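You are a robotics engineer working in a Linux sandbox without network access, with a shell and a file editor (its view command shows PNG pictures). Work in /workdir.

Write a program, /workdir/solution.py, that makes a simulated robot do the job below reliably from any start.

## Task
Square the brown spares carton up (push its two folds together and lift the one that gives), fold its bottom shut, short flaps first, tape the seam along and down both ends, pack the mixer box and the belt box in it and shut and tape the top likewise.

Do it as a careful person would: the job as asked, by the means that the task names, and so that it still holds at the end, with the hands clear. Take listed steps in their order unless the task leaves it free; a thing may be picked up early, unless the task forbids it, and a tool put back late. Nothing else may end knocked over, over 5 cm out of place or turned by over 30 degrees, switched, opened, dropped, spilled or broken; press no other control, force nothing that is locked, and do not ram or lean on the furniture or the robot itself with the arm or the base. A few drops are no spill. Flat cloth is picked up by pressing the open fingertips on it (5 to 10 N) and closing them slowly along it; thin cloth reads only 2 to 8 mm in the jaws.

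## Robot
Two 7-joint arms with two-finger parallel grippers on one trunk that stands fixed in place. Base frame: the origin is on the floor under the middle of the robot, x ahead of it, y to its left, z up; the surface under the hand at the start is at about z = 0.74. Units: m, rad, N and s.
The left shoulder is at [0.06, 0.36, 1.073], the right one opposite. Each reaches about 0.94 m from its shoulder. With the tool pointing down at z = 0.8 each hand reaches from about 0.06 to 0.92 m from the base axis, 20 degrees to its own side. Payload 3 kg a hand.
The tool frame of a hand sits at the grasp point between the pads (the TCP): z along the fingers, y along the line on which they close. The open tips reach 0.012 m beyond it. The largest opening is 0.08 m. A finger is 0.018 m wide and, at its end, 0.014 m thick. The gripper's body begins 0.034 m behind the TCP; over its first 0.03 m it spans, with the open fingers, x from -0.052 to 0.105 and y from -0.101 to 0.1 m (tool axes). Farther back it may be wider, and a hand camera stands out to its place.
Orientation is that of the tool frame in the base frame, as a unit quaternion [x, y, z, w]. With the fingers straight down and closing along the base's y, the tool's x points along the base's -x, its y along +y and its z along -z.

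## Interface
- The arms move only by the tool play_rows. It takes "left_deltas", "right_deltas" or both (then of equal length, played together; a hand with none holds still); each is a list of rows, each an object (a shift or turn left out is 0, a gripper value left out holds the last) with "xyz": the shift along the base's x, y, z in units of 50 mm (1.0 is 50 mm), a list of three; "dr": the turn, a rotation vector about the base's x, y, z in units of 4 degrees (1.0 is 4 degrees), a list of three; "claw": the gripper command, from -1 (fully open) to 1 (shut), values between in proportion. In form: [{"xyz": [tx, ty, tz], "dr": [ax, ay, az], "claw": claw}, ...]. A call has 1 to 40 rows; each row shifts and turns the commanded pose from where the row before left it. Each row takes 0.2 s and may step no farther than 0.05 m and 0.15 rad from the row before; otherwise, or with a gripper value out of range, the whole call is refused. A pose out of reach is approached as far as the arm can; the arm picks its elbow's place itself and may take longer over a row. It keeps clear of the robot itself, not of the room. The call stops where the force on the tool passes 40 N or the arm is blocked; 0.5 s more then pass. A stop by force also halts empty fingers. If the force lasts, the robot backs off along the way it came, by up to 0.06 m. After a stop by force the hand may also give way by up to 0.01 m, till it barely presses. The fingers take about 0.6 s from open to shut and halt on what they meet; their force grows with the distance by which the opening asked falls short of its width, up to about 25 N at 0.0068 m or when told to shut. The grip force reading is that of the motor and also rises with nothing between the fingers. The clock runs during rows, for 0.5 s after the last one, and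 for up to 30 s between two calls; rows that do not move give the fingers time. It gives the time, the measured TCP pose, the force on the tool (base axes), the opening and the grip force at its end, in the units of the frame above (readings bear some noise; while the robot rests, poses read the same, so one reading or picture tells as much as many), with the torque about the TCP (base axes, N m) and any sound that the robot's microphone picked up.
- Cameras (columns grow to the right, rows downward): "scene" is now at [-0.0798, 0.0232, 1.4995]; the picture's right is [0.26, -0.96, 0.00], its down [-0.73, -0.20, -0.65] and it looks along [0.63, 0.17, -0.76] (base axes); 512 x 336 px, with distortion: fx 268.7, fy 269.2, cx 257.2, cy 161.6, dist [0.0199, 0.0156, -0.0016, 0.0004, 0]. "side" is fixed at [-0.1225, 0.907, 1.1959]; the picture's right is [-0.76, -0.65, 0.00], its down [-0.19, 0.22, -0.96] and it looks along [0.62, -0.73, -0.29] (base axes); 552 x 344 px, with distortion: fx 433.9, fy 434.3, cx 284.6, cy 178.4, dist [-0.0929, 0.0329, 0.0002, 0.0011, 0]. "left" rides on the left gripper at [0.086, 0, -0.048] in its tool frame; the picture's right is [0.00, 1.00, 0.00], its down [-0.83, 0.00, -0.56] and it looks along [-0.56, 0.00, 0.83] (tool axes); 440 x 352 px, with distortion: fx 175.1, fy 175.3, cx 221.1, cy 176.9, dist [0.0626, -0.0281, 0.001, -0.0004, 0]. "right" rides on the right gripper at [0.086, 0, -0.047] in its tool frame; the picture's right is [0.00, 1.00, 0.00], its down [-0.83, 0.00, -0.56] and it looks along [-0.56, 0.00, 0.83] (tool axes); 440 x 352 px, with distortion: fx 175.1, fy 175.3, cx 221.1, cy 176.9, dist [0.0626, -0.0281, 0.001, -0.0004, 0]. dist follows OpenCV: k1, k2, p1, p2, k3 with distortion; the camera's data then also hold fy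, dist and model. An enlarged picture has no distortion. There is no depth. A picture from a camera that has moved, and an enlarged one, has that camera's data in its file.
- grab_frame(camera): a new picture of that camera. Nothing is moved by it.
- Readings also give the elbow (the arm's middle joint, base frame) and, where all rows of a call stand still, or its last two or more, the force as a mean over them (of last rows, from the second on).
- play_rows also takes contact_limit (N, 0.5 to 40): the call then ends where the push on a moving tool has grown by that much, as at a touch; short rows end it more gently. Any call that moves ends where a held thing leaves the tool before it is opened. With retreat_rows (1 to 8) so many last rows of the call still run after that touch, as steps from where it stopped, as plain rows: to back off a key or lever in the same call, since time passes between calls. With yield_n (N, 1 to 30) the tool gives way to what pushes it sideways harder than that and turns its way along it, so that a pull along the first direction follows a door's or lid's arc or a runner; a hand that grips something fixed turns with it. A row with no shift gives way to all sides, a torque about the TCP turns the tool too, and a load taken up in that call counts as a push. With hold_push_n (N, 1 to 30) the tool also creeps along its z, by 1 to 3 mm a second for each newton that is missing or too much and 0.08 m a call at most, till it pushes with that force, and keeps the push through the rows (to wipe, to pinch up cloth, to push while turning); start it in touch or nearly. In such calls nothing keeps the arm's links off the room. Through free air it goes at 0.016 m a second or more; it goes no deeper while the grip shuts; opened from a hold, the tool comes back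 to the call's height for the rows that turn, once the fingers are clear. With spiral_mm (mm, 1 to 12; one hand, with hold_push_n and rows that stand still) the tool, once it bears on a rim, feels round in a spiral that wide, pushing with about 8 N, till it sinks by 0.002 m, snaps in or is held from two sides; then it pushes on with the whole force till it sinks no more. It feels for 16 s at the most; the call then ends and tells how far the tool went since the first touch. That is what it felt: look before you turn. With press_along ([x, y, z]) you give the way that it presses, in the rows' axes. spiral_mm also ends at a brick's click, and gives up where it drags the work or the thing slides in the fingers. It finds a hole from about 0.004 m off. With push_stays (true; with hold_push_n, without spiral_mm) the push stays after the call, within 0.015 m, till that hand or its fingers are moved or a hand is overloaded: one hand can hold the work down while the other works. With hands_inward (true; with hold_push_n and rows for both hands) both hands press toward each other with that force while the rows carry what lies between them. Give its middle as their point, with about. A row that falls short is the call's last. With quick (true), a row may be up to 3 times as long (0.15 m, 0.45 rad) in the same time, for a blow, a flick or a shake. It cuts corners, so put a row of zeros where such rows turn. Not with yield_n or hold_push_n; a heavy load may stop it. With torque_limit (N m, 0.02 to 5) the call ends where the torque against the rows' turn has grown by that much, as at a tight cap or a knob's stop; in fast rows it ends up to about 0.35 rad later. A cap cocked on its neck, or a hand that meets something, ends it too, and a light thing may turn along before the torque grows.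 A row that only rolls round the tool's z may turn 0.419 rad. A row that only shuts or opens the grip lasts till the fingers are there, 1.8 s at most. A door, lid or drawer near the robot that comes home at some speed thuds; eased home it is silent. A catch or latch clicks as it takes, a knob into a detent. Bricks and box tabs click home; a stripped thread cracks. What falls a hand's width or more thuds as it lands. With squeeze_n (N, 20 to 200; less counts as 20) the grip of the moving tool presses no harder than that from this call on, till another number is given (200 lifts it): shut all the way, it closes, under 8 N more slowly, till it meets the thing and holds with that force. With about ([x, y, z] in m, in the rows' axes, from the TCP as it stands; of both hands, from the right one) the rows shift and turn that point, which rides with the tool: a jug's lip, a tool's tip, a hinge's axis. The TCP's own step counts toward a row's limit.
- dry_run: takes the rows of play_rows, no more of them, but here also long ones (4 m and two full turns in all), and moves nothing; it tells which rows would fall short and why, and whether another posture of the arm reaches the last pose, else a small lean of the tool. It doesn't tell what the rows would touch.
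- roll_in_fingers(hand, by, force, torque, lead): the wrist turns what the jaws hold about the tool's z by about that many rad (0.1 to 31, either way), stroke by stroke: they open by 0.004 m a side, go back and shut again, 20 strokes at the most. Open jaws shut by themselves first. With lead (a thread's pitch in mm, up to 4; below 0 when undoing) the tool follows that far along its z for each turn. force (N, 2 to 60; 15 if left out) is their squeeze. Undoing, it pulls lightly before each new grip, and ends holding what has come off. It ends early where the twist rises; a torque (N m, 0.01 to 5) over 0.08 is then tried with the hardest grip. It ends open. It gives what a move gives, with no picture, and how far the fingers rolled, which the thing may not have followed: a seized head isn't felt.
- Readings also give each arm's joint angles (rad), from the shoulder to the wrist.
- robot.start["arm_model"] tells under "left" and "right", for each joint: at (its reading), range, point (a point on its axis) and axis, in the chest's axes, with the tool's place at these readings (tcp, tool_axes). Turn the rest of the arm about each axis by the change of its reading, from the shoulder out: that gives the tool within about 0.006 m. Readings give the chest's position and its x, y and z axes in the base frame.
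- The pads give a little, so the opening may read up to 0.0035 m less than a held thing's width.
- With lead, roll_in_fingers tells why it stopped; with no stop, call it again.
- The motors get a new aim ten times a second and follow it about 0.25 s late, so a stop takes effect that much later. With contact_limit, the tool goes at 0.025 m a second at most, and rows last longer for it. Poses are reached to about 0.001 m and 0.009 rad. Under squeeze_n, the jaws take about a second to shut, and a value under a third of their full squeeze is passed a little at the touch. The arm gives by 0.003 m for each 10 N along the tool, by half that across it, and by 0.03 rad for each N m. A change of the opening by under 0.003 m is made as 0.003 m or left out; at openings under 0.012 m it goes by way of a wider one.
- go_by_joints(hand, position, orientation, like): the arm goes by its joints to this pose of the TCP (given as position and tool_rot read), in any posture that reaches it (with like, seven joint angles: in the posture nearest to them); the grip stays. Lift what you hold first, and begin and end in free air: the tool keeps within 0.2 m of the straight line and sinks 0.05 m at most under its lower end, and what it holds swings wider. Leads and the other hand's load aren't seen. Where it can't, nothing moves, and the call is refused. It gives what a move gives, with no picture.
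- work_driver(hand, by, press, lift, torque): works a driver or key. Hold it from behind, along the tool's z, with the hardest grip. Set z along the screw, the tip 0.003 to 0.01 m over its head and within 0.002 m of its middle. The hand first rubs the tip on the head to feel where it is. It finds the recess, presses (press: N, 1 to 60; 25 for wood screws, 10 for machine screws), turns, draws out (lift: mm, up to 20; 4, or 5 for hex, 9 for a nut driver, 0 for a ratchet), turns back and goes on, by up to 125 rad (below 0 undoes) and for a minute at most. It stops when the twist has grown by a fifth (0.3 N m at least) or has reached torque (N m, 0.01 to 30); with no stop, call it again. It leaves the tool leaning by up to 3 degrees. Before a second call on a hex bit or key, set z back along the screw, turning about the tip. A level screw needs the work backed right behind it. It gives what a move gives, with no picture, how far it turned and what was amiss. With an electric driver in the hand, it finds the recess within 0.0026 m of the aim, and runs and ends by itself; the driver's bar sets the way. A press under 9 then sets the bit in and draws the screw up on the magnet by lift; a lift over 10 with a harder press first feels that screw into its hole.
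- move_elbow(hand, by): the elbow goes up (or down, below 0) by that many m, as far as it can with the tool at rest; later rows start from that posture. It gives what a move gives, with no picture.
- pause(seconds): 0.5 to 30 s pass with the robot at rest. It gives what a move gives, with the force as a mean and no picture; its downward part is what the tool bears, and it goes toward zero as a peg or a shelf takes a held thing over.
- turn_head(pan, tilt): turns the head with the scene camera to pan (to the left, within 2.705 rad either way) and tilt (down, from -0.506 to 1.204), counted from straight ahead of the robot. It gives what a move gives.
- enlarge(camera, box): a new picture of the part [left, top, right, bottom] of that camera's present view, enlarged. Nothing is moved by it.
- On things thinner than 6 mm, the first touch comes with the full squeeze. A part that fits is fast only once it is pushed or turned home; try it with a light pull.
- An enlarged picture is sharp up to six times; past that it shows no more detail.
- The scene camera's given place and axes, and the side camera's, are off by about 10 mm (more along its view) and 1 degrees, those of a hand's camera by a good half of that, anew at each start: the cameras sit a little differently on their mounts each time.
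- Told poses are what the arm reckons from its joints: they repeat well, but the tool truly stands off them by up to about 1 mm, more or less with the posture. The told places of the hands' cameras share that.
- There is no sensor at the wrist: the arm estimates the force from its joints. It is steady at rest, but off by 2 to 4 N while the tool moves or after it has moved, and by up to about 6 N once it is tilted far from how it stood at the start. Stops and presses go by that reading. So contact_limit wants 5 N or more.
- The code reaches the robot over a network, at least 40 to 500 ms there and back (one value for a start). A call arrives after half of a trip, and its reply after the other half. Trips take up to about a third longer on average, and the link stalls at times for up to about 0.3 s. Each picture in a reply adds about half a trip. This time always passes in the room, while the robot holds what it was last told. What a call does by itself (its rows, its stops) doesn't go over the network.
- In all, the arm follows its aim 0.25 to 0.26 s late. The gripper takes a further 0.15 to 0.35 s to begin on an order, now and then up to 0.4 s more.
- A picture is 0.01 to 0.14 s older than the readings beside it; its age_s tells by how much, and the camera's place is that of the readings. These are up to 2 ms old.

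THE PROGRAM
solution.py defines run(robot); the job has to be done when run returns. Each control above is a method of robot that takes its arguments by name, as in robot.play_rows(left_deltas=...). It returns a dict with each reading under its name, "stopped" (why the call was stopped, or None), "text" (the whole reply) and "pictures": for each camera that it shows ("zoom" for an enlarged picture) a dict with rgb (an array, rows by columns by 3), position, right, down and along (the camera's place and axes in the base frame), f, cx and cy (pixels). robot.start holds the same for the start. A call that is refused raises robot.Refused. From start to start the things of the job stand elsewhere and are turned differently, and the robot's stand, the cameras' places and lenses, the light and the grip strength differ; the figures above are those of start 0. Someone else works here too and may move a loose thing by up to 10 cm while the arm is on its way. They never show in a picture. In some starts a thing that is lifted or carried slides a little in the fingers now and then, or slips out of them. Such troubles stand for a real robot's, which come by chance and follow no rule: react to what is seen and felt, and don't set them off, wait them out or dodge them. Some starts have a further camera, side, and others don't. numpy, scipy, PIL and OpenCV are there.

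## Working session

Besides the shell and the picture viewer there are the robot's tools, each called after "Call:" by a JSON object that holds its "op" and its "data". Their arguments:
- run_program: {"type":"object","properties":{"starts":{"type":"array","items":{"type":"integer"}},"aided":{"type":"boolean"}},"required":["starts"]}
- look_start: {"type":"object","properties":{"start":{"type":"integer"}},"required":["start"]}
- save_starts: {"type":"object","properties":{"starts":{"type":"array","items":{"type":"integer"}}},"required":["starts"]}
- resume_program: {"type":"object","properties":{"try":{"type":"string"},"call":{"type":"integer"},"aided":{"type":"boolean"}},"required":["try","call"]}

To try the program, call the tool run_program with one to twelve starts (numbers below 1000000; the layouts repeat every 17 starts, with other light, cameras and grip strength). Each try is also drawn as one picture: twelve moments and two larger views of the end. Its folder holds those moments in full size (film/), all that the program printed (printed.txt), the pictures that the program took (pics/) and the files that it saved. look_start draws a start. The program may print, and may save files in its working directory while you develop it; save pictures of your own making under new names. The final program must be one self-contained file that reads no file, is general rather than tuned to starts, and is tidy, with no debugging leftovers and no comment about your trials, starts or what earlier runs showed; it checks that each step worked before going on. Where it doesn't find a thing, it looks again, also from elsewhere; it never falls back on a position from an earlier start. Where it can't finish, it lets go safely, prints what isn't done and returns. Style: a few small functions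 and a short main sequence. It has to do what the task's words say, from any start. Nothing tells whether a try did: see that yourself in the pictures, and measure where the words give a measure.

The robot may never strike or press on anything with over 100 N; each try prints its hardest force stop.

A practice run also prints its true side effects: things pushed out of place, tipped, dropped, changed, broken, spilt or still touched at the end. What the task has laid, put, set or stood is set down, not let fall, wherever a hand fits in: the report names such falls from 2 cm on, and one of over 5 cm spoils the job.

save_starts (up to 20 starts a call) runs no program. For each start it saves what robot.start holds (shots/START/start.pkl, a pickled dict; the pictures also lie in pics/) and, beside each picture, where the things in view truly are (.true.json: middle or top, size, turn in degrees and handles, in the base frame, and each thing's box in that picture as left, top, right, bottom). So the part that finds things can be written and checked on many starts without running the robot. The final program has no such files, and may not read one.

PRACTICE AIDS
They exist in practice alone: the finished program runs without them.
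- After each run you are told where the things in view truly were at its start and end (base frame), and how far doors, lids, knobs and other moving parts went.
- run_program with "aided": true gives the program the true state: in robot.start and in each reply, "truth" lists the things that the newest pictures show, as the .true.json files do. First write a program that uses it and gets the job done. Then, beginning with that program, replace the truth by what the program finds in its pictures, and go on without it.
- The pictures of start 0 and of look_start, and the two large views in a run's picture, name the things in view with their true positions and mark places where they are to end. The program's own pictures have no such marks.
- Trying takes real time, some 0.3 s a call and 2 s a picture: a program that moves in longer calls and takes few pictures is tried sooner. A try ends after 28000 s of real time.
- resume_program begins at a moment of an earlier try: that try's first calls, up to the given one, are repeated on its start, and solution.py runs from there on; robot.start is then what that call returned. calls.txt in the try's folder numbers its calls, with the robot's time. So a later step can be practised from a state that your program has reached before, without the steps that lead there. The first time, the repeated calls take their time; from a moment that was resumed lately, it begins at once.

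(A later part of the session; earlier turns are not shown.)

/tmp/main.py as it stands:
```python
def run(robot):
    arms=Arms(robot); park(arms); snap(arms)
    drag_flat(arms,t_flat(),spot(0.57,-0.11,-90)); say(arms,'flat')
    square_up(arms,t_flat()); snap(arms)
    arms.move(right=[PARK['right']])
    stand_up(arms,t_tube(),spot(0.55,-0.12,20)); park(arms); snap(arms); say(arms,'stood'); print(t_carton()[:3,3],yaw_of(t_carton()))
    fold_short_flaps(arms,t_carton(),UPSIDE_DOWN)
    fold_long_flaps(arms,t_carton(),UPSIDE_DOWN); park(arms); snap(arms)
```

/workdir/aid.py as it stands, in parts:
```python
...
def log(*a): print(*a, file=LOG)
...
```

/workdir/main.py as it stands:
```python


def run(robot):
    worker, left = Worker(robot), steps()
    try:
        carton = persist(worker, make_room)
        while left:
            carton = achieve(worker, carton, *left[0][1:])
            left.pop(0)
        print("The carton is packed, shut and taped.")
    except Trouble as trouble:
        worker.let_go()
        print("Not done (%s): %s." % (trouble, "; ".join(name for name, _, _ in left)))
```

```bash
cd /workdir; cat > lg.sh <<'E'
#!/bin/bash
# ./lg.sh RUNDIR FROM TO : compact log between calls
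awk -v a=$2 -v b=$3 '{ if ($1 ~ /^[0-9]+$/) c=$1; if (c>=a && c<=b) print }' runs/$1/log.txt | grep -vE "   pic|park:|look_round|FIXES|draw_back" | sed -E 's/ +/ /g; s/\[ /[/g; s/0\.([0-9])/.\1/g' | cut -c1-${4:-200}
E
chmod +x lg.sh; ./lg.sh 050_start1 52 175
```

```text
52 square_up:591 t93 L[.554 .254 .902] F[-1 1 1] g6.1 | lw=91 [.555, -.057, .742] y-90 t0 
53 square_up:592 t98 R[.549 -.067 .858] F[2 1 2] g6.1 | lw=134 [.554, -.053, .742] y-90 t0 
54 square_up:593 pause t113 | lw=134 [.554, -.053, .742] y-90 t0 
55 square_up:595 t119 R[.549 -.219 .986] F[3 1 -1] g6.1 | lw=92 [.554, -.053, .742] y-90 t0 
 fit squared carton slr OK [.553 -.053] -89.7 [-2] (504, .85, .005, 65148) err(-.4 -.6 .3) 
 fit flat carton slr NO [.683 -.042] -.1 [] (136, .72, .36, 26908) err(-85.6 129.1 89.9) 
===== swing_up after call 65 PLACES {'carton': [.555, -.11, -1.0]}
66 swing_up:603 t146 L[.398 -.054 .894] F[0 1 2] g5.0 | lw=92 [.554, -.053, .742] y-90 t0 
 fit squared carton s OK [.558 -.053] -89.9 [-2] (248, .93, .001, 30067) err(-.1 4.1 .1) 
68 swing_up:605 t148 L[.443 -.054 .895] F[-1 1 1] g5.0 | lw=92 [.554, -.053, .742] y-90 t0 
69 grip:154 t150 L[.443 -.053 .894] F[-1 0 0] g3.1 | lw=92 [.554, -.053, .742] y-90 t0 
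70 swing_up:612 t157 L[.567 -.035 .991] F[0 -1 1] g3.1 | Bb=-2 lw=87 [.529, -.182, .873] y-10 t88 
71 set_down:161 t159 L[.568 -.035 .979] F[1 1 0] g3.1 | lw=87 [.528, -.184, .867] y-10 t90 STOP in row 1 (left hand): the force on the tool changed by as much as was asked; the commanded p 
72 set_down:164 t160 L[.568 -.035 .979] F[1 2 1] g49.6 | lw=87 [.528, -.184, .866] y-10 t90 
73 swing_up:614 t162 L[.568 -.035 1.071] F[0 1 0] g49.6 | lw=87 [.528, -.184, .866] y-10 t90 
 fit carton slr OK [.542 -.108] -8.8 [3 0 0 1 -3] (396, .95, .003, 54852) err(-2.3 .7 1.2) 
 fit squared carton slr NO [.63 -.099] -10.2 [2] (81, .65, .371, 16849) err(85.6 101.6 89.8) 
===== fold_short_flaps after call 82 PLACES {'carton': [.555, -.11, -1.0]}
83 fold_short_flaps:677 t187 L[.361 -.08 1.027] F[0 1 1] g79.7 R[.724 -.137 1.028] F[1 -2 0] g79.9 | lw=87 [.528, -.184, .866] y-10 t90 
 fit carton s OK [.544 -.111] -9.7 [2 0 0 0 -1] (162, .99, .001, -17794) err(.1 -1.8 .3) 
85 fold_short_flaps:679 t193 L[.429 -.09 .92 ] F[3 1 7] g79.9 R[.658 -.125 .921] F[-1 1 5] g79.9 | lbf=84 lw=90 rbf=85 [.53, -.184, .866] y-10 t90 
86 fold_short_flaps:680 t196 L[.412 -.087 .88 ] F[2 0 4] g79.9 R[.674 -.128 .88 ] F[-2 -1 5] g79.9 | lbf=150 lw=90 rbf=151 [.53, -.184, .866] y-10 t90 
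87 fold_short_flaps:681 pause t201 | lbf=150 lw=90 rbf=152 [.53, -.184, .866] y-10 t90 
88 fold_short_flaps:682 t205 L[.406 -.086 1.034] F[-1 -1 0] g79.7 R[.679 -.129 1.034] F[0 1 -1] g79.9 | lbf=89 lw=90 rbf=90 [.53, -.184, .866] y-10 t90 
 fit carton slr OK [.54 -.108] -8.8 [1 88 88 0 -2] (488, .97, .005, 49416) err(-2.2 .4 1.2) 
 fit carton slr OK [.54 -.108] -8.8 [1 3 0 1 -2] (423, .96, .021, 44122) err(-2.3 .4 1.2) 
===== fold_long_flaps after call 97 PLACES {'carton': [.555, -.11, -1.0]}
98 fold_long_flaps:690 t228 L[.56 .022 1.07 ] F[0 1 1] g59.6 R[.521 -.238 1.07 ] F[0 -2 0] g6.1 | lbf=89 lw=90 rbf=90 [.53, -.184, .866] y-10 t90 
 fit carton s OK [.542 -.11 ] -9.6 [0 88 88 0 -1] (308, 1.0, .005, 24853) err(.0 -1.4 .4) 
100 fold_long_flaps:692 t230 L[.56 .023 .98 ] F[-2 2 0] g59.6 R[.521 -.238 .979] F[1 -1 1] g6.1 | lbf=89 lw=90 rbf=90 [.53, -.184, .866] y-10 t90 
101 fold_long_flaps:693 t234 L[.546 -.078 .933] F[0 5 7] g59.5 R[.537 -.136 .933] F[-2 -6 9] g6.1 | Bb=89 fbf=90 lbf=90 lw=89 rbf=90 [.531, -.183, .866] y-9 t90 
102 fold_long_flaps:694 pause t255 | Bb=90 fbf=90 lbf=90 lw=89 rbf=90 [.531, -.183, .866] y-9 t90 
103 fold_long_flaps:695 t259 L[.553 -.027 1.076] F[-1 1 0] g59.6 R[.528 -.188 1.076] F[0 0 0] g6.1 | Bb=53 fbf=53 lbf=89 lw=89 rbf=90 [.53, -.184, .866] y-9 t90 
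 fit carton slr OK [.54 -.108] -8.1 [1 88 88 54 47] (410, .92, .006, 43091) err(-2.3 -.6 .9) 
 fit carton slr OK [.54 -.107] -7.5 [1 88 88 0 6] (365, .93, .074, 35436) err(-2.0 .6 1.5) 
===== shunt after call 112 PLACES {'carton': [.555, -.11, -1.0]}
113 shunt:646 t282 L[.556 .006 1.042] F[0 2 1] g79.7 R[.525 -.223 1.042] F[0 0 0] g79.9 | Bb=53 fbf=53 lbf=89 lw=89 rbf=90 [.53, -.184, .866] y-9 t90 
 fit carton s OK [.542 -.109] -8.7 [0 88 88 53 53] (267, .99, .002, 27714) err(.6 -1.4 .3) 
115 shunt:648 t285 L[.556 .006 .902] F[-1 1 1] g79.7 R[.524 -.223 .902] F[0 -1 1] g79.9 | Bb=53 fbf=53 lbf=89 lw=89 rbf=90 [.53, -.184, .866] y-9 t90 
116 shunt:649 t288 L[.554 -.017 .902] F[0 11 0] g79.7 R[.527 -.2 .902] F[0 -10 0] g79.9 | Bb=53 fbf=53 lbf=89 lw=87 rbf=90 [.526, -.184, .866] y-8 t90 
117 shunt:650 t292 L[.508 -.025 .901] F[-3 10 1] g79.7 R[.573 -.198 .903] F[4 -9 0] g79.9 | Bb=52 fbf=53 lbf=89 lw=87 rbf=90 [.564, -.184, .866] y20 t90 
118 shunt:651 t294 L[.502 -.006 .902] F[0 -2 0] g79.7 R[.578 -.214 .902] F[0 0 -1] g79.9 | Bb=52 fbf=53 lbf=89 lw=87 rbf=90 [.564, -.183, .866] y20 t90 
119 shunt:652 t295 L[.5 -.001 1.022] F[0 0 -1] g79.7 R[.58 -.22 1.022] F[-1 -1 -1] g79.9 | Bb=52 fbf=53 lbf=89 lw=87 rbf=90 [.564, -.183, .866] y20 t90 
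 fit carton slr OK [.54 -.11] 19.9 [3 88 88 55 57] (421, .86, .009, 47467) err(-1.1 .0 -.1) 
 fit carton slr OK [.54 -.11] 19.8 [3 88 88 49 51] (400, .85, .014, 47080) err(-1.5 .1 -.2) 
===== tape_seam after call 128 PLACES {'carton': [.555, -.11, -1.0]}
 fit tape gun s OK [.531 -.471] 1.7 [] (203, 1.0, .001, 9342) err(1.0 -1.0 .7) 
131 pick:500 t320 R[.575 -.463 .841] F[1 -1 -1] g79.9 | Bb=52 fbf=53 lbf=89 lw=87 rbf=90 [.564, -.183, .866] y20 t90 
 fit tape gun r OK [.53 -.471] 11.0 [] (225, .91, .021, 10549) err(.2 -1.1 1.0) 
133 pick:502 t325 R[.574 -.463 .768] F[0 0 0] g79.9 | Bb=52 fbf=53 lbf=89 lw=87 rbf=90 [.564, -.183, .866] y20 t90 
134 grip:154 t327 R[.574 -.463 .768] F[0 0 0] g21.8 | Bb=52 fbf=53 lbf=89 lw=87 rbf=90 [.564, -.183, .866] y20 t90 
135 tape_seam:777 t328 R[.575 -.463 .798] F[1 -1 -5] g21.8 | Bb=52 fbf=53 lbf=89 lw=87 rbf=90 [.564, -.183, .866] y20 t90 
136 tape_seam:778 t331 R[.574 -.463 1.107] F[0 0 -4] g21.8 | Bb=52 fbf=53 lbf=89 lw=87 rbf=90 [.564, -.183, .866] y20 t90 
137 tape_seam:781 t336 R[.704 -.052 1.209] F[2 1 -5] g21.8 | Bb=52 fbf=53 lbf=89 lw=87 rbf=90 [.564, -.183, .866] y20 t90 
 fit carton s OK [.542 -.112] 2.5 [2 88 88 49 53] (270, .93, .004, 31008) err(.3 -1.9 .5) 
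139 tape_seam:783 t338 R[.705 -.052 1.129] F[2 0 -4] g21.8 | Bb=52 fbf=53 lbf=89 lw=87 rbf=90 [.564, -.183, .866] y20 t90 
140 tape_seam:784 t342 L[.481 -.132 .987] F[1 1 2] g64.5 | Bb=52 fbf=53 lbf=89 lw=87 rbf=90 [.564, -.183, .866] y20 t90 
141 tape_seam:785 t345 L[.482 -.133 .931] F[-1 1 15] g63.8 | Bb=90 fbf=90 lbf=90 lw=87 rbf=90 [.565, -.184, .866] y20 t90 
142 tape_seam:786 t347 R[.717 -.047 1.06 ] F[2 0 -4] g21.8 | Bb=90 fbf=90 ftf=1 lbf=90 lw=87 rbf=90 [.565, -.184, .866] y20 t90 
143 bear:753 t350 R[.699 -.055 1.062] F[9 2 -4] g21.8 rip | Bb=90 fbf=90 ftf=1 lbf=90 lw=87 rbf=90 [.564, -.184, .867] y20 t90 
144 tape_seam:788 t354 R[.699 -.054 1.109] F[5 1 -3] g22.0 rip, rip, rip | Bb=90 fbf=90 ftf=1 lbf=90 lw=87 rbf=90 [.565, -.184, .866] y20 t90 
145 tape_seam:789 t358 R[.677 -.062 1.116] F[4 0 4] g21.8 | Bb=90 fbf=90 ftf=1 lbf=90 lw=87 rbf=90 [.565, -.184, .866] y20 t90 
146 bear:753 t359 R[.676 -.062 1.116] F[4 1 6] g21.8 | Bb=90 fbf=90 lbf=90 lw=87 rbf=90 [.565, -.184, .866] y20 t90 
147 tape_seam:791 t361 R[.656 -.069 1.116] F[4 0 7] g21.8 rip | Bb=90 fbf=90 lbf=90 lw=87 rbf=90 [.565, -.184, .866] y20 t90 
148 tape_seam:792 t366 L[.535 -.041 .944] F[-2 2 0] g64.5 | Bb=90 fbf=90 lbf=90 lw=87 rbf=90 [.564, -.183, .866] y20 t90 
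149 tape_seam:793 t368 L[.536 -.042 .933] F[-3 2 17] g64.7 | Bb=90 fbf=90 ftf=1 lbf=90 lw=87 rbf=90 [.565, -.184, .866] y20 t90 
150 tape_seam:794 t376 R[.476 -.135 1.119] F[4 1 10] g21.8 rip, rip, rip, rip, rip | Bb=90 fbf=90 ftf=2 lbf=90 lw=87 rbf=90 [.565, -.184, .866] y20 t90 
151 tape_seam:795 t385 R[.365 -.175 1.101] F[2 1 -3] g21.8 | Bb=90 fbf=90 ftf=2 lbf=90 lw=87 rbf=90 [.565, -.185, .866] y20 t90 
152 tape_seam:795 t392 R[.303 -.198 1.055] F[1 0 -4] g21.8 rip | Bb=90 fbf=90 ftf=2 lbf=90 lw=87 rbf=90 [.565, -.184, .866] y20 t90 
153 bear:753 t393 R[.308 -.196 1.051] F[-4 -2 -4] g22.1 | Bb=90 fbf=90 ftf=1 lbf=90 lw=87 rbf=90 [.567, -.184, .866] y21 t90 
154 bear:753 t395 R[.309 -.195 1.051] F[-4 -2 -4] g22.1 | Bb=90 fbf=90 ftf=1 lbf=90 lw=87 rbf=90 [.567, -.184, .866] y21 t90 
155 tape_seam:797 t398 R[.31 -.195 1.018] F[-5 -2 -3] g22.3 rip, rip | Bb=90 fbf=90 lbf=90 lw=87 rbf=90 [.567, -.184, .866] y21 t90 
156 cut:767 t400 R[.326 -.19 1.029] F[-4 -3 -5] g22.3 | Bb=90 fbf=90 lbf=90 lw=87 rbf=90 [.567, -.184, .866] y21 t90 
157 cut:767 t402 R[.333 -.187 1.036] F[-5 -3 -6] g22.3 snap | Bb=90 fbf=90 lbf=90 lw=87 rbf=90 [.568, -.184, .866] y21 t90 
158 cut:770 t405 R[.301 -.199 1.033] F[4 1 -4] g21.8 | Bb=90 fbf=90 lbf=90 lw=87 rbf=90 [.568, -.184, .866] y21 t90 
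159 tape_seam:799 t408 R[.529 -.117 1.206] F[1 0 -4] g21.8 | Bb=90 fbf=90 lbf=90 lw=87 rbf=90 [.568, -.184, .866] y21 t90 
160 tape_seam:800 t412 L[.5 .239 1.091] F[1 -1 2] g64.5 | Bb=90 fbf=90 lbf=90 lw=87 rbf=90 [.567, -.183, .866] y21 t90 
161 put_back:169 t418 R[.576 -.464 .795] F[1 0 -4] g21.8 | Bb=90 fbf=90 lbf=90 lw=87 rbf=90 [.567, -.183, .866] y21 t90 
162 set_down:161 t420 R[.576 -.464 .768] F[0 1 -3] g21.8 | Bb=90 fbf=90 lbf=90 lw=87 rbf=90 [.567, -.183, .866] y21 t90 STOP in row 1 (right hand): the force on the tool changed by as much as was aske
163 set_down:164 t422 R[.576 -.464 .769] F[1 1 -1] g75.5 | Bb=90 fbf=90 lbf=90 lw=87 rbf=90 [.567, -.183, .866] y21 t90 
 fit carton slr OK [.542 -.111] 2.7 [2 90 90 83 86] (426, .81, .007, 48455) err(-.9 -.3 -.3) [.61, 1.0, .15]
 fit carton slr OK [.542 -.111] 2.7 [2 88 88 82 50] (421, .82, .015, 47685) err(-.8 -.4 -.3) 
 fit tape gun s OK [.638 -.144] 1.2 [] (33, 1.0, .001, -1510) err(166.8 301.9 -.8) 
175 pick:500 t450 R[.688 -.133 .88 ] F[-1 0 0] g79.9 | Bb=90 fbf=90 lbf=90 lw=87 rbf=90 [.568, -.183, .866] y21 t90 STOP in row 14 (right hand): the force on the tool passed its limit at 44 N (the rea
# 175 Trouble: stopped in row 14 (right hand): the force on the tool passed its limit at 44 N (the readings are from after the stop); the commanded pose is now the measured one
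```

```bash
cd /workdir; ls; wc -l core.py eyes.py skills.py main.py aid.py; cat core.py
```

```text
__pycache__
aid.py
chroma.py
core.py
eyes.py
kin.py
last.sh
layouts.py
lg.sh
lib0.py
main.py
mk.sh
mont.py
off.py
old
pics
reach.py
runs
shots
skills.py
solution.py
start0
t.py
vis.py
vtest.py
vtest2.py
  192 core.py
  288 eyes.py
  382 skills.py
   13 main.py
   60 aid.py
  935 total
"""Squares up a flat carton, shuts and tapes its bottom, packs two boxes in it, and shuts and tapes its top.

Lengths are in metres and angles in degrees. Poses are 4 x 4 matrices in the base frame.
"""
from collections import namedtuple
from functools import partial
from itertools import islice

import cv2
import numpy as np
from scipy.optimize import least_squares
from scipy.spatial.transform import Rotation

X, Y, Z = np.eye(3)
HANDS = ("left", "right")
TABLE = 0.74
LENGTH, WIDTH, WALL, FLAP, CARD = 0.22, 0.15, 0.102, 0.075, 0.003
UPSIDE_DOWN, UPRIGHT = 0.176, 0.102     # height of the standing carton's rim


class Trouble(Exception):
    """A step did not work."""


# Geometry

def cs(angle):
    return np.cos(np.radians(angle)), np.sin(np.radians(angle))


def wrap(angle, period=360):
    return (angle + period / 2) % period - period / 2


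def shift(x=0.0, y=0.0, z=0.0):
    T = np.eye(4)
    T[:3, 3] = x, y, z
    return T


def turn(axis, angle):
    T = np.eye(4)
    T[:3, :3] = Rotation.from_rotvec(np.radians(angle) * axis).as_matrix()
    return T


def spot(x, y, yaw):
    """A frame on the table top."""
    return shift(x, y, TABLE) @ turn(Z, yaw)


def yaw_of(T):
    return np.degrees(np.arctan2(T[1, 0], T[0, 0]))


def facing(T, yaw):
    """The frame or its half turn, whichever is nearer to this yaw."""
    return T @ turn(Z, 180 * (abs(wrap(yaw_of(T) - yaw)) > 90))


def raised(T, height):
    """The pose moved straight up to at least this height over the table."""
    return shift(z=max(0, TABLE + height - T[2, 3])) @ T


def tips(x, y, z, camera, lean=0.0):
    """The tool pointing down with its fingertips at x, y, z, its camera on the bearing
    `camera`, and leaning toward the camera by `lean`."""
    return shift(x, y, z) @ turn(Z, camera) @ turn(Y, lean) @ turn(X, 180) @ shift(z=-0.012)


def step_between(A, B):
    return B[:3, 3] - A[:3, 3], Rotation.from_matrix(B[:3, :3] @ A[:3, :3].T).as_rotvec()


def distance(A, B):
    return np.linalg.norm(B[:3, 3] - A[:3, 3])


def way_between(A, B):
    """Frames on the table that lead from A to B."""
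    d, r = step_between(A, B)
    return [shift(*(k * d)) @ A @ turn(Z, k * np.degrees(r[2])) for k in np.linspace(0, 1, 9)[1:]]


# Moving

PARK = {"left": tips(0.5, 0.24, 1.08, 180), "right": tips(0.5, -0.44, 1.08, 180)}
POSTURE = {"left": [-0.14, -0.2, -0.12, 2.3, 0.0, 1.0, -0.25], "right": [-0.1, -0.2, -0.08, 2.3, 0.0, 1.0, -0.18]}


class Arms:
    """Moves the hands through absolute poses, and knows where each took what it holds."""

    def __init__(self, robot):
        self.robot, self.now, self.sounds, self.taken_at = robot, dict(robot.start), "", {}
        self.aim = {hand: self.pose(hand) for hand in HANDS}

    def call(self, control, **arguments):
        try:
            reply = getattr(self.robot, control)(**arguments)
        except self.robot.Refused as refusal:
            raise Trouble(str(refusal))
        self.now.update(reply)
        self.sounds += str(reply.get("heard") or "")
        return reply

    def pose(self, hand):
        T = shift(*self.now[hand + "_position"])
        T[:3, :3] = Rotation.from_quat(self.now[hand + "_tool_rot"]).as_matrix()
        return T

    def rows(self, paths, step, swing):
        rows = {hand: [] for hand in paths}
        for i in range(max(map(len, paths.values()))):
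            goals = {hand: path[min(i, len(path) - 1)] for hand, path in paths.items()}
            steps = {hand: step_between(self.aim[hand], goal) for hand, goal in goals.items()}
            n = 1 + int(max(max(np.linalg.norm(d) / step, np.linalg.norm(r) / swing) for d, r in steps.values()))
            for hand, (d, r) in steps.items():
                rows[hand] += [{"xyz": list(d / n / 0.05), "dr": list(np.degrees(r) / n / 4)} for _ in range(n)]
            self.aim.update(goals)
        return rows

    def move(self, step=0.04, swing=0.13, gap=None, settle=0, touch=None, **paths):
        """Takes each hand named through its poses. With `touch` it may end early, at that force."""
        rows = self.rows(paths, step, swing)
        for played in rows.values():
            played += [{"xyz": [0, 0, 0]} for _ in range(settle)]
            if gap is not None:
                played[0]["claw"] = 1 - gap / 0.04
        for i in range(0, len(played), 40):
            part = {hand + "_deltas": rows[hand][i:i + 40] for hand in rows}
            reply = self.call("play_rows", **part, **({"contact_limit": touch} if touch else {}))
            if reply["stopped"]:
                break
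        off = max(distance(self.aim[hand], self.pose(hand)) for hand in rows)
        if reply["stopped"] or off > (0.004 if "short" in reply["text"] else 0.02):
            self.aim.update({hand: self.pose(hand) for hand in rows})
            if not (touch and reply["stopped"]):
                raise Trouble(reply["stopped"] or "a pose was out of reach")

    def both(self, frames, path, **options):
        """The left hand follows the path, the right one its image half a turn about the frame's z."""
        frames = np.reshape(frames, (-1, 4, 4))
        self.move(left=[F @ T for F in frames for T in path], right=[F @ turn(Z, 180) @ T for F in frames for T in path], **options)

    def jaws(self, hand, gap):
        self.call("play_rows", **{hand + "_deltas": [{"claw": 1 - gap / 0.04}]})

    def holds(self, hand):
        return hand in self.taken_at and self.now[hand + "_finger_gap"] > 0.001

    def grip(self, hand, width):
        self.jaws(hand, 0)
        if not max(0.001, width - 0.005) < self.now[hand + "_finger_gap"] < width + 0.003:
            raise Trouble("the grip missed")
        self.taken_at[hand] = self.aim[hand]

    def set_down(self, hand, goal, gap):
        """Lowers what the hand holds till it stands, and lets go of it."""
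        self.move(touch=7, **{hand: [shift(z=-0.003) @ goal]})
        if distance(self.pose(hand), goal) > 0.016 and self.holds(hand):
            raise Trouble("something is in the way of setting down")
        self.jaws(hand, gap)
        del self.taken_at[hand]

    def put_back(self, hand, place):
        high = max(0.26, self.pose(hand)[2, 3] - TABLE)
        self.move(**{hand: [raised(self.aim[hand], high), raised(place, high), shift(z=0.03) @ place]})
        self.set_down(hand, place, 0.075)

    def park(self):
        self.move(**{hand: [raised(self.aim[hand], 0.3), PARK[hand]] for hand in HANDS})
        for hand in HANDS:
            if np.abs(np.subtract(self.now[hand + "_joint angles"], POSTURE[hand])).max() > 0.35:
                self.call("go_by_joints", hand=hand, position=list(PARK[hand][:3, 3]), orientation=[0, 1, 0, 0], like=POSTURE[hand])

    def let_go(self):
        """After trouble: returns what is held to where it was, and draws the hands back."""
        def draw_back(hand):
            self.aim[hand] = self.pose(hand)
            if self.holds(hand):
                self.put_back(hand, self.taken_at[hand])
            self.taken_at.pop(hand, None)
            self.jaws(hand, 0.075)
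            self.move(step=0.02, **{hand: [self.aim[hand] @ shift(z=-0.05), raised(self.aim[hand] @ shift(z=-0.05), 0.3)]})

        for action in [partial(draw_back, hand) for hand in sorted(HANDS, key=self.holds)] + [self.park]:
            try:
                action()
            except Trouble as trouble:
                print("While drawing back:", trouble)
```

```bash
cd /workdir; cat eyes.py
```

```text
# Seeing: things are models of convex parts whose outline is fitted to the edges of their paint on the table.

PAINTS = {"table": (0, 0), "grey": (0.3, -0.3), "card": (0.54, -0.66), "tape": (0.74, -1.08), "red": (1.25, -0.38),
          "teal": (-0.7, -0.27), "purple": (0.42, 0.45), "green": (-0.25, -0.39), "yellow": (0.45, -1.15)}


def block(xs, ys, zs):
    return np.array([(x, y, z, 1) for x in xs for y in ys for z in zs])


def both_ways(half):
    return -half, half


def flat_shape():
    def layers(x, y):
        return np.vstack([block([-x], both_ways(y), [0, 0.0055]), block([0.035], both_ways(y), [0]),
                          block([-0.035], both_ways(y), [0.013]), block([x], both_ways(y), [0.005, 0.013])])
    return [layers(0.1867, WALL / 2), layers(0.183, 0.1265)]


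def tube_shape(skew):
    c, s = cs(skew)
    xs, ys = np.array(both_ways(LENGTH / 2 + CARD)), both_ways(WALL / 2 + FLAP)
    return [np.vstack([block(xs, ys, [0]), block(xs + WIDTH * s, ys, [WIDTH * c + 2 * CARD])])]


def carton_shape(rim, skew, *flaps):
    """The standing carton; the flaps' angles, inward from upright: far, near, left, right."""
    parts = [block(both_ways(LENGTH / 2 + CARD), both_ways(WIDTH / 2 + CARD), [0, rim])]
    for angle, side, (out, half) in zip(flaps, (0, 180, 90, 270), [(LENGTH, WIDTH)] * 2 + [(WIDTH, LENGTH)] * 2):
        crease = turn(Z, side) @ shift(out / 2, 0, rim - 0.004 * (out == LENGTH)) @ turn(Y, -angle)
        parts.append(block([0, CARD], both_ways(half / 2 - 0.002), [0, FLAP + 0.004 * (out == LENGTH)]) @ crease.T)
    return [part + np.outer(part[:, 1], [np.radians(skew), 0, 0, 0]) for part in parts]


def gun_shape():
    roll = [block([0.129 + 0.054 * c], [0.026 + 0.054 * s], [0.004, 0.054]) for c, s in map(cs, range(0, 360, 15))]
    return [np.vstack(roll), block([-0.059, 0.07], both_ways(0.0115), [0.015, 0.041])]


class Thing:
    """What is looked for. Its shape may depend on angles, each given as (usual, tolerance).
    Its marks are (camera, part, paint, share): what that camera must see on it."""

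    def __init__(self, name, paints, shape, angles=(), marks=(), yaw=-90):
        self.name, self.paints, self.shape, self.marks, self.yaw = name, paints, shape, marks, yaw
        self.usual, self.tolerance = np.reshape(angles, (-1, 2)).T
        self.parts = shape(*self.usual)
        self.corners = np.vstack(self.parts)
        self.size = np.ptp(self.corners[:, :3], axis=0)


def box(name, paints, length, width, height):
    return Thing(name, paints, lambda: [block(both_ways(length / 2), both_ways(width / 2), [0, height])])


def standing(rim, short, long, marks=(), play=25):
    return Thing("carton", ["card", "tape"], partial(carton_shape, rim), [(0, 9)] + [(short, 25)] * 2 + [(long, play)] * 2, marks, 0)


FLAT = Thing("flat carton", ["card"], flat_shape)
TUBE = Thing("squared carton", ["card"], tube_shape, [(0, 9)])
ON_END = box("carton", ["card", "tape"], WIDTH + 2 * CARD, UPSIDE_DOWN + CARD, LENGTH + 2 * CARD)
GUN = Thing("tape gun", ["red", "tape"], gun_shape)
MIXER = box("mixer box", ["teal"], 0.13, 0.05, 0.038)
BELT = box("belt box", ["purple"], 0.1, 0.054, 0.034)
Seen = namedtuple("Seen", "thing pose cover", defaults=[0])


class View:
    """An enlarged picture, with each pixel's paint judged against the colour of the table."""

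    def __init__(self, camera, picture, fixes):
        self.camera, self.fixes, self.f, self.middle = camera, fixes, picture["f"], np.array([picture["cx"], picture["cy"]])
        self.told = np.vstack([np.column_stack([picture[k] for k in ("right", "down", "along", "position")]), [0, 0, 0, 1]])
        self.light = cv2.GaussianBlur(np.float32(picture["rgb"]), (0, 0), 0.8) + 4
        self.tint = np.log(self.light[..., ::2] / self.light[..., 1:2])
        red, blue = self.tint[..., 0], self.tint[..., 1]
        bluish = (blue - red > 0.2) & (np.abs(blue + red) < 0.3)
        self.tint -= np.median(self.tint[bluish], axis=0) if bluish.mean() > 0.02 else np.float32([-0.28, 0.29])
        self.paint = np.argmin([((self.tint - tint) ** 2).sum(-1) for tint in np.float32(list(PAINTS.values()))], axis=0)

    def frame(self):
        fix = self.fixes[self.camera]
        T = shift(*fix[:3])
        T[:3, :3] = cv2.Rodrigues(fix[3:])[0]
        return self.told @ T

    def pixels(self, points):
        x, y, z, _ = np.linalg.solve(self.frame(), np.transpose(points))
        return self.middle + self.f * np.stack([x, y], -1) / np.maximum(z, 0.02)[..., None]

    def ground(self, pixels, height=0.0):
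        T = self.frame()
        rays = (pixels - self.middle) / self.f @ T[:3, :2].T + T[:3, 2]
        return T[:2, 3] + rays[..., :2] * (TABLE + height - T[2, 3]) / np.minimum(rays[..., 2:], -0.01)

    def mask(self, *paints):
        return np.uint8(np.isin(self.paint, [list(PAINTS).index(paint) for paint in paints]))

    def hulls(self, parts, pose):
        return [p[cv2.convexHull(np.float32(p), returnPoints=False)[:, 0]] for p in (self.pixels(part @ pose.T) for part in parts)]

    def silhouette(self, parts, pose):
        mask = np.zeros(self.paint.shape, np.uint8)
        for hull in self.hulls(parts, pose):
            cv2.fillConvexPoly(mask, np.int32(np.round(hull)), 1)
        return mask

    def mean(self, image, parts, pose):
        return cv2.mean(image, self.silhouette(parts, pose))[0]

    def edges(self, paints):
        """The points, finer than a pixel, where these paints end on the table, and the way inward at each."""
        def nearby(mask):
            mask = np.float32(cv2.erode(mask, np.ones((3, 3))))
            weight = cv2.GaussianBlur(mask, (0, 0), 2.5)
            return cv2.GaussianBlur(self.tint * mask[..., None], (0, 0), 2.5) / (weight[..., None] + 1e-9), weight > 0.03

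        (outer, by_table), (inner, by_thing) = nearby(self.mask("table")), nearby(self.mask(*paints))
        share = ((self.tint - outer) * (inner - outer)).sum(-1) / (((inner - outer) ** 2).sum(-1) + 1e-9) - 0.5
        slope = np.dstack(np.gradient(share)[::-1])
        steep = np.linalg.norm(slope, axis=-1)
        at = by_table & by_thing & (steep > 0.1) & (np.abs(share) < 0.5 * steep)
        inward = slope[at] / steep[at, None]
        return np.argwhere(at)[:, ::-1] - inward * (share[at] / steep[at])[:, None], inward

    def misses(self, points, parts, pose):
        """How far each point lies outside the outline of the parts, in metres."""
        def outside(hull):
            normals = (np.roll(hull, -1, 0) - hull) @ [[0, -1], [1, 0]]
            normals /= np.linalg.norm(normals, axis=1, keepdims=True) + 1e-9
            return (points @ normals.T - (hull * normals).sum(1)).max(1)

        return np.min([outside(hull) for hull in self.hulls(parts, pose)], axis=0) * self.scale(pose)

    def scale(self, pose):
        return np.linalg.solve(self.told, pose[:, 3])[2] / self.f

    def along(self, edges, parts, pose, band):
        """Those edge points that lie near the outline and face the same way."""
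        points, inward = edges
        off, inner = self.misses(points, parts, pose), self.misses(points + inward, parts, pose)
        return points[(np.abs(off) < band) & (off - inner > 0.6 * self.scale(pose))][::2]

    def guesses(self, thing):
        """Rough poses of the thing, at the largest patches of its paint."""
        x, y = self.ground(np.dstack(np.indices(self.paint.shape)[::-1]), thing.size[2] / 2).transpose(2, 0, 1)
        paint = np.float32(self.mask(*thing.paints) * ((x > 0.15) & (x < 1.0) & (np.abs(y) < 0.8)))
        for _ in range(3):
            seed = np.unravel_index(np.argmax(cv2.GaussianBlur(paint, (0, 0), 0.2 * self.f * thing.size[1])), paint.shape)
            tries = []
            for yaw in range(0, 360, 10):
                pose = spot(x[seed], y[seed], yaw) @ shift(*-thing.corners[:, :2].mean(0))
                shape = self.silhouette(thing.parts, pose)
                left, top, wide, high = cv2.boundingRect(shape)
                match = cv2.filter2D(paint - 0.5 * self.mask("table"), -1, np.float32(shape[top:top + high, left:left + wide]),
                                     anchor=(0, 0), borderType=cv2.BORDER_CONSTANT)
                match[np.hypot(*(np.indices(paint.shape) - [[[top]], [[left]]])) > max(wide, high) / 2] = 0
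                _, best, _, corner = cv2.minMaxLoc(match)
                moved = self.ground(np.add(seed[::-1], corner) - [left, top], thing.size[2] / 2) - [x[seed], y[seed]]
                tries.append((best, shift(*moved) @ pose))
            best, pose = max(tries, key=lambda pair: pair[0])
            if best > 15:
                yield pose
            paint[self.silhouette(thing.parts, pose) > 0] = 0


def fit(thing, views, guess, fixes=None):
    """The pose with which the thing's outline meets its edges, or None if it does not.
    Given the fixes, it also learns how the cameras sit on their mounts."""
    edges, count, cameras = [view.edges(thing.paints) for view in views], len(thing.usual), list(fixes or ())

    def unpack(p):
        for i, camera in enumerate(cameras):
            fixes[camera] = 0.01 * p[3 + count + 6 * i:][:6]
        parts = thing.shape(*thing.usual + thing.tolerance * p[3:3 + count] / 3)
        return parts, guess @ shift(0.01 * p[0], 0.01 * p[1]) @ turn(Z, 3 * p[2])

    def misses(p, points):
        model = unpack(p)
        return np.concatenate([view.misses(some, *model) for view, some in zip(views, points)])

    def errors(p, points, soft):
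        off = misses(p, points) / soft
        return np.concatenate([0.3 * np.sign(off) * np.sqrt(np.log1p(off ** 2)), 0.1 * p[:3], p[3:]])

    p = np.concatenate([np.zeros(3 + count)] + [100 * fixes[camera] for camera in cameras])
    for soft, band in ((0.015, 0.05), (0.004, 0.025), (0.001, 0.02)):
        points = [view.along(some, *unpack(p), band) for view, some in zip(views, edges)]
        p = least_squares(errors, p, args=(points, soft), max_nfev=40, ftol=1e-5).x
    close, (parts, pose) = np.abs(misses(p, points)) < 0.003, unpack(p)
    hollow = np.mean([view.mean(view.mask("table"), parts, pose) for view in views])
    cover = sum(((2.0 * view.mask(*thing.paints) - 1) * view.silhouette(parts, pose)).sum() for view in views)
    fit.note = (int(close.sum()), round(float(close.mean()), 2), round(float(hollow), 3), int(cover)); fit.last = pose, thing.usual + thing.tolerance * p[3:3 + count] / 3
    if close.sum() > 30 and close.mean() > 0.6 and hollow < 0.08 and np.all(np.abs(p[3:3 + count]) < 3):
        return Seen(thing, pose, cover)


def bears_marks(seen, views):
    return all(view.mean(view.mask(paint), [part], seen.pose) > share
               for camera, part, paint, share in seen.thing.marks for view in views if view.camera == camera)


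class Worker(Arms):
    """The arms with their cameras."""
    BENCH = block([0.2, 1.0], [-0.75, 0.6], [TABLE])

    def __init__(self, robot):
        super().__init__(robot)
        self.fixes, self.whole, self.places = {camera: np.zeros(6) for camera in ("scene",) + HANDS}, None, {}

    def look(self, camera, points=BENCH):
        """A picture: with the head's camera, of these points."""
        high, wide = self.robot.start["pictures"][camera]["rgb"].shape[:2]
        box = np.array([0, 0, wide, high])
        if camera == "scene":
            if self.whole is None:
                self.call("turn_head", pan=-0.1, tilt=0.85)
                self.whole = View(camera, self.call("grab_frame", camera=camera)["pictures"][camera], self.fixes)
            pixels = self.whole.pixels(points)
            box = np.clip([pixels.min(0) - 12, pixels.max(0) + 12], 0, [wide, high]).ravel()
        return View(camera, self.call("enlarge", camera=camera, box=[int(n) for n in box])["pictures"]["zoom"], self.fixes)

    def look_round(self, pose, viewpoints):
        """Pictures from both hands, at each pair of viewpoints over the pose."""
        views = []
        for pair in viewpoints:
            self.move(settle=1, **{hand: [spot(*pose[:2, 3], 0) @ T] for hand, T in zip(HANDS, pair)})
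            views += [self.look(hand) for hand in HANDS]
        return views

    def sightings(self, thing):
        """Rough poses of the thing, from the head and then from the hands, each with a picture."""
        for camera in self.fixes:
            view = self.look(camera)
            for guess in view.guesses(thing):
                yield guess, self.look(camera, thing.corners @ guess.T) if camera == "scene" else view

    def find(self, thing):
        for guess, view in self.sightings(thing):
            seen = fit(thing, [view], guess)
            if seen:
                return seen.pose
        raise Trouble("the %s is not to be seen" % thing.name)

    def confirm(self, thing, pose, camera="scene"):
        """A last look before touching, as things may have been moved. The arms may hide much."""
        view = self.look(camera, thing.corners @ pose.T)
        seen = fit(thing, [view], pose)
        if distance(seen.pose, pose) > 0.015 if seen else view.mean(view.mask("table"), thing.parts, pose) > 0.08:
            raise Trouble("the %s is not where it was" % thing.name)
        return seen.pose if seen else pose

    def find_flat(self):
        """Finds the flat carton, with its slots toward -x, and sets the cameras right on it."""
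        slots = [block([-0.04, -0.03], [side * 0.06, side * 0.12], [0.01]) for side in (-1, 1)]
        for guess, view in self.sightings(FLAT):
            views = self.look_round(guess, [(tips(0, 0.13, 0.27, 90), tips(0, -0.13, 0.27, 270)),
                                            (tips(-0.07, 0.15, 0.22, 170), tips(-0.07, -0.15, 0.22, 190))])
            self.park()
            view, before = self.look("scene", FLAT.corners @ guess.T), dict(self.fixes)
            seen = fit(FLAT, views + [view], guess, self.fixes)
            if seen:
                pose = min(seen.pose, seen.pose @ turn(Z, 180), key=lambda T: view.mean(view.light, slots, T))
                seen = fit(FLAT, views + [view], pose, self.fixes)
            if seen and fit(FLAT, [view], seen.pose):
                return seen
            self.fixes.update(before)
        raise Trouble("the flat carton is not to be seen")

    def find_carton(self, *things):
        """Measures the carton with all three cameras, and tells which of these it is; in doubt, the first."""
        for camera in self.fixes:
            view = self.look(camera)
            guesses = {thing: facing(guess, thing.yaw) for thing in things for guess in islice(view.guesses(thing), 1)}
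            if not guesses:
                continue
            views = [self.look("scene", np.vstack([thing.corners @ guess.T for thing, guess in guesses.items()]))]
            views += self.look_round([*guesses.values()][0], [(tips(0.08, 0.16, 0.35, 60, 12), tips(0, -0.17, 0.35, 270, 12))])
            self.park()
            found = [seen for seen in (fit(thing, views, guess) for thing, guess in guesses.items()) if seen and bears_marks(seen, views)]
            if found:
                return max(found, key=lambda seen: seen.cover * (1.02 if seen.thing is things[0] else 1))
        raise Trouble("the carton is not as it should be")
```

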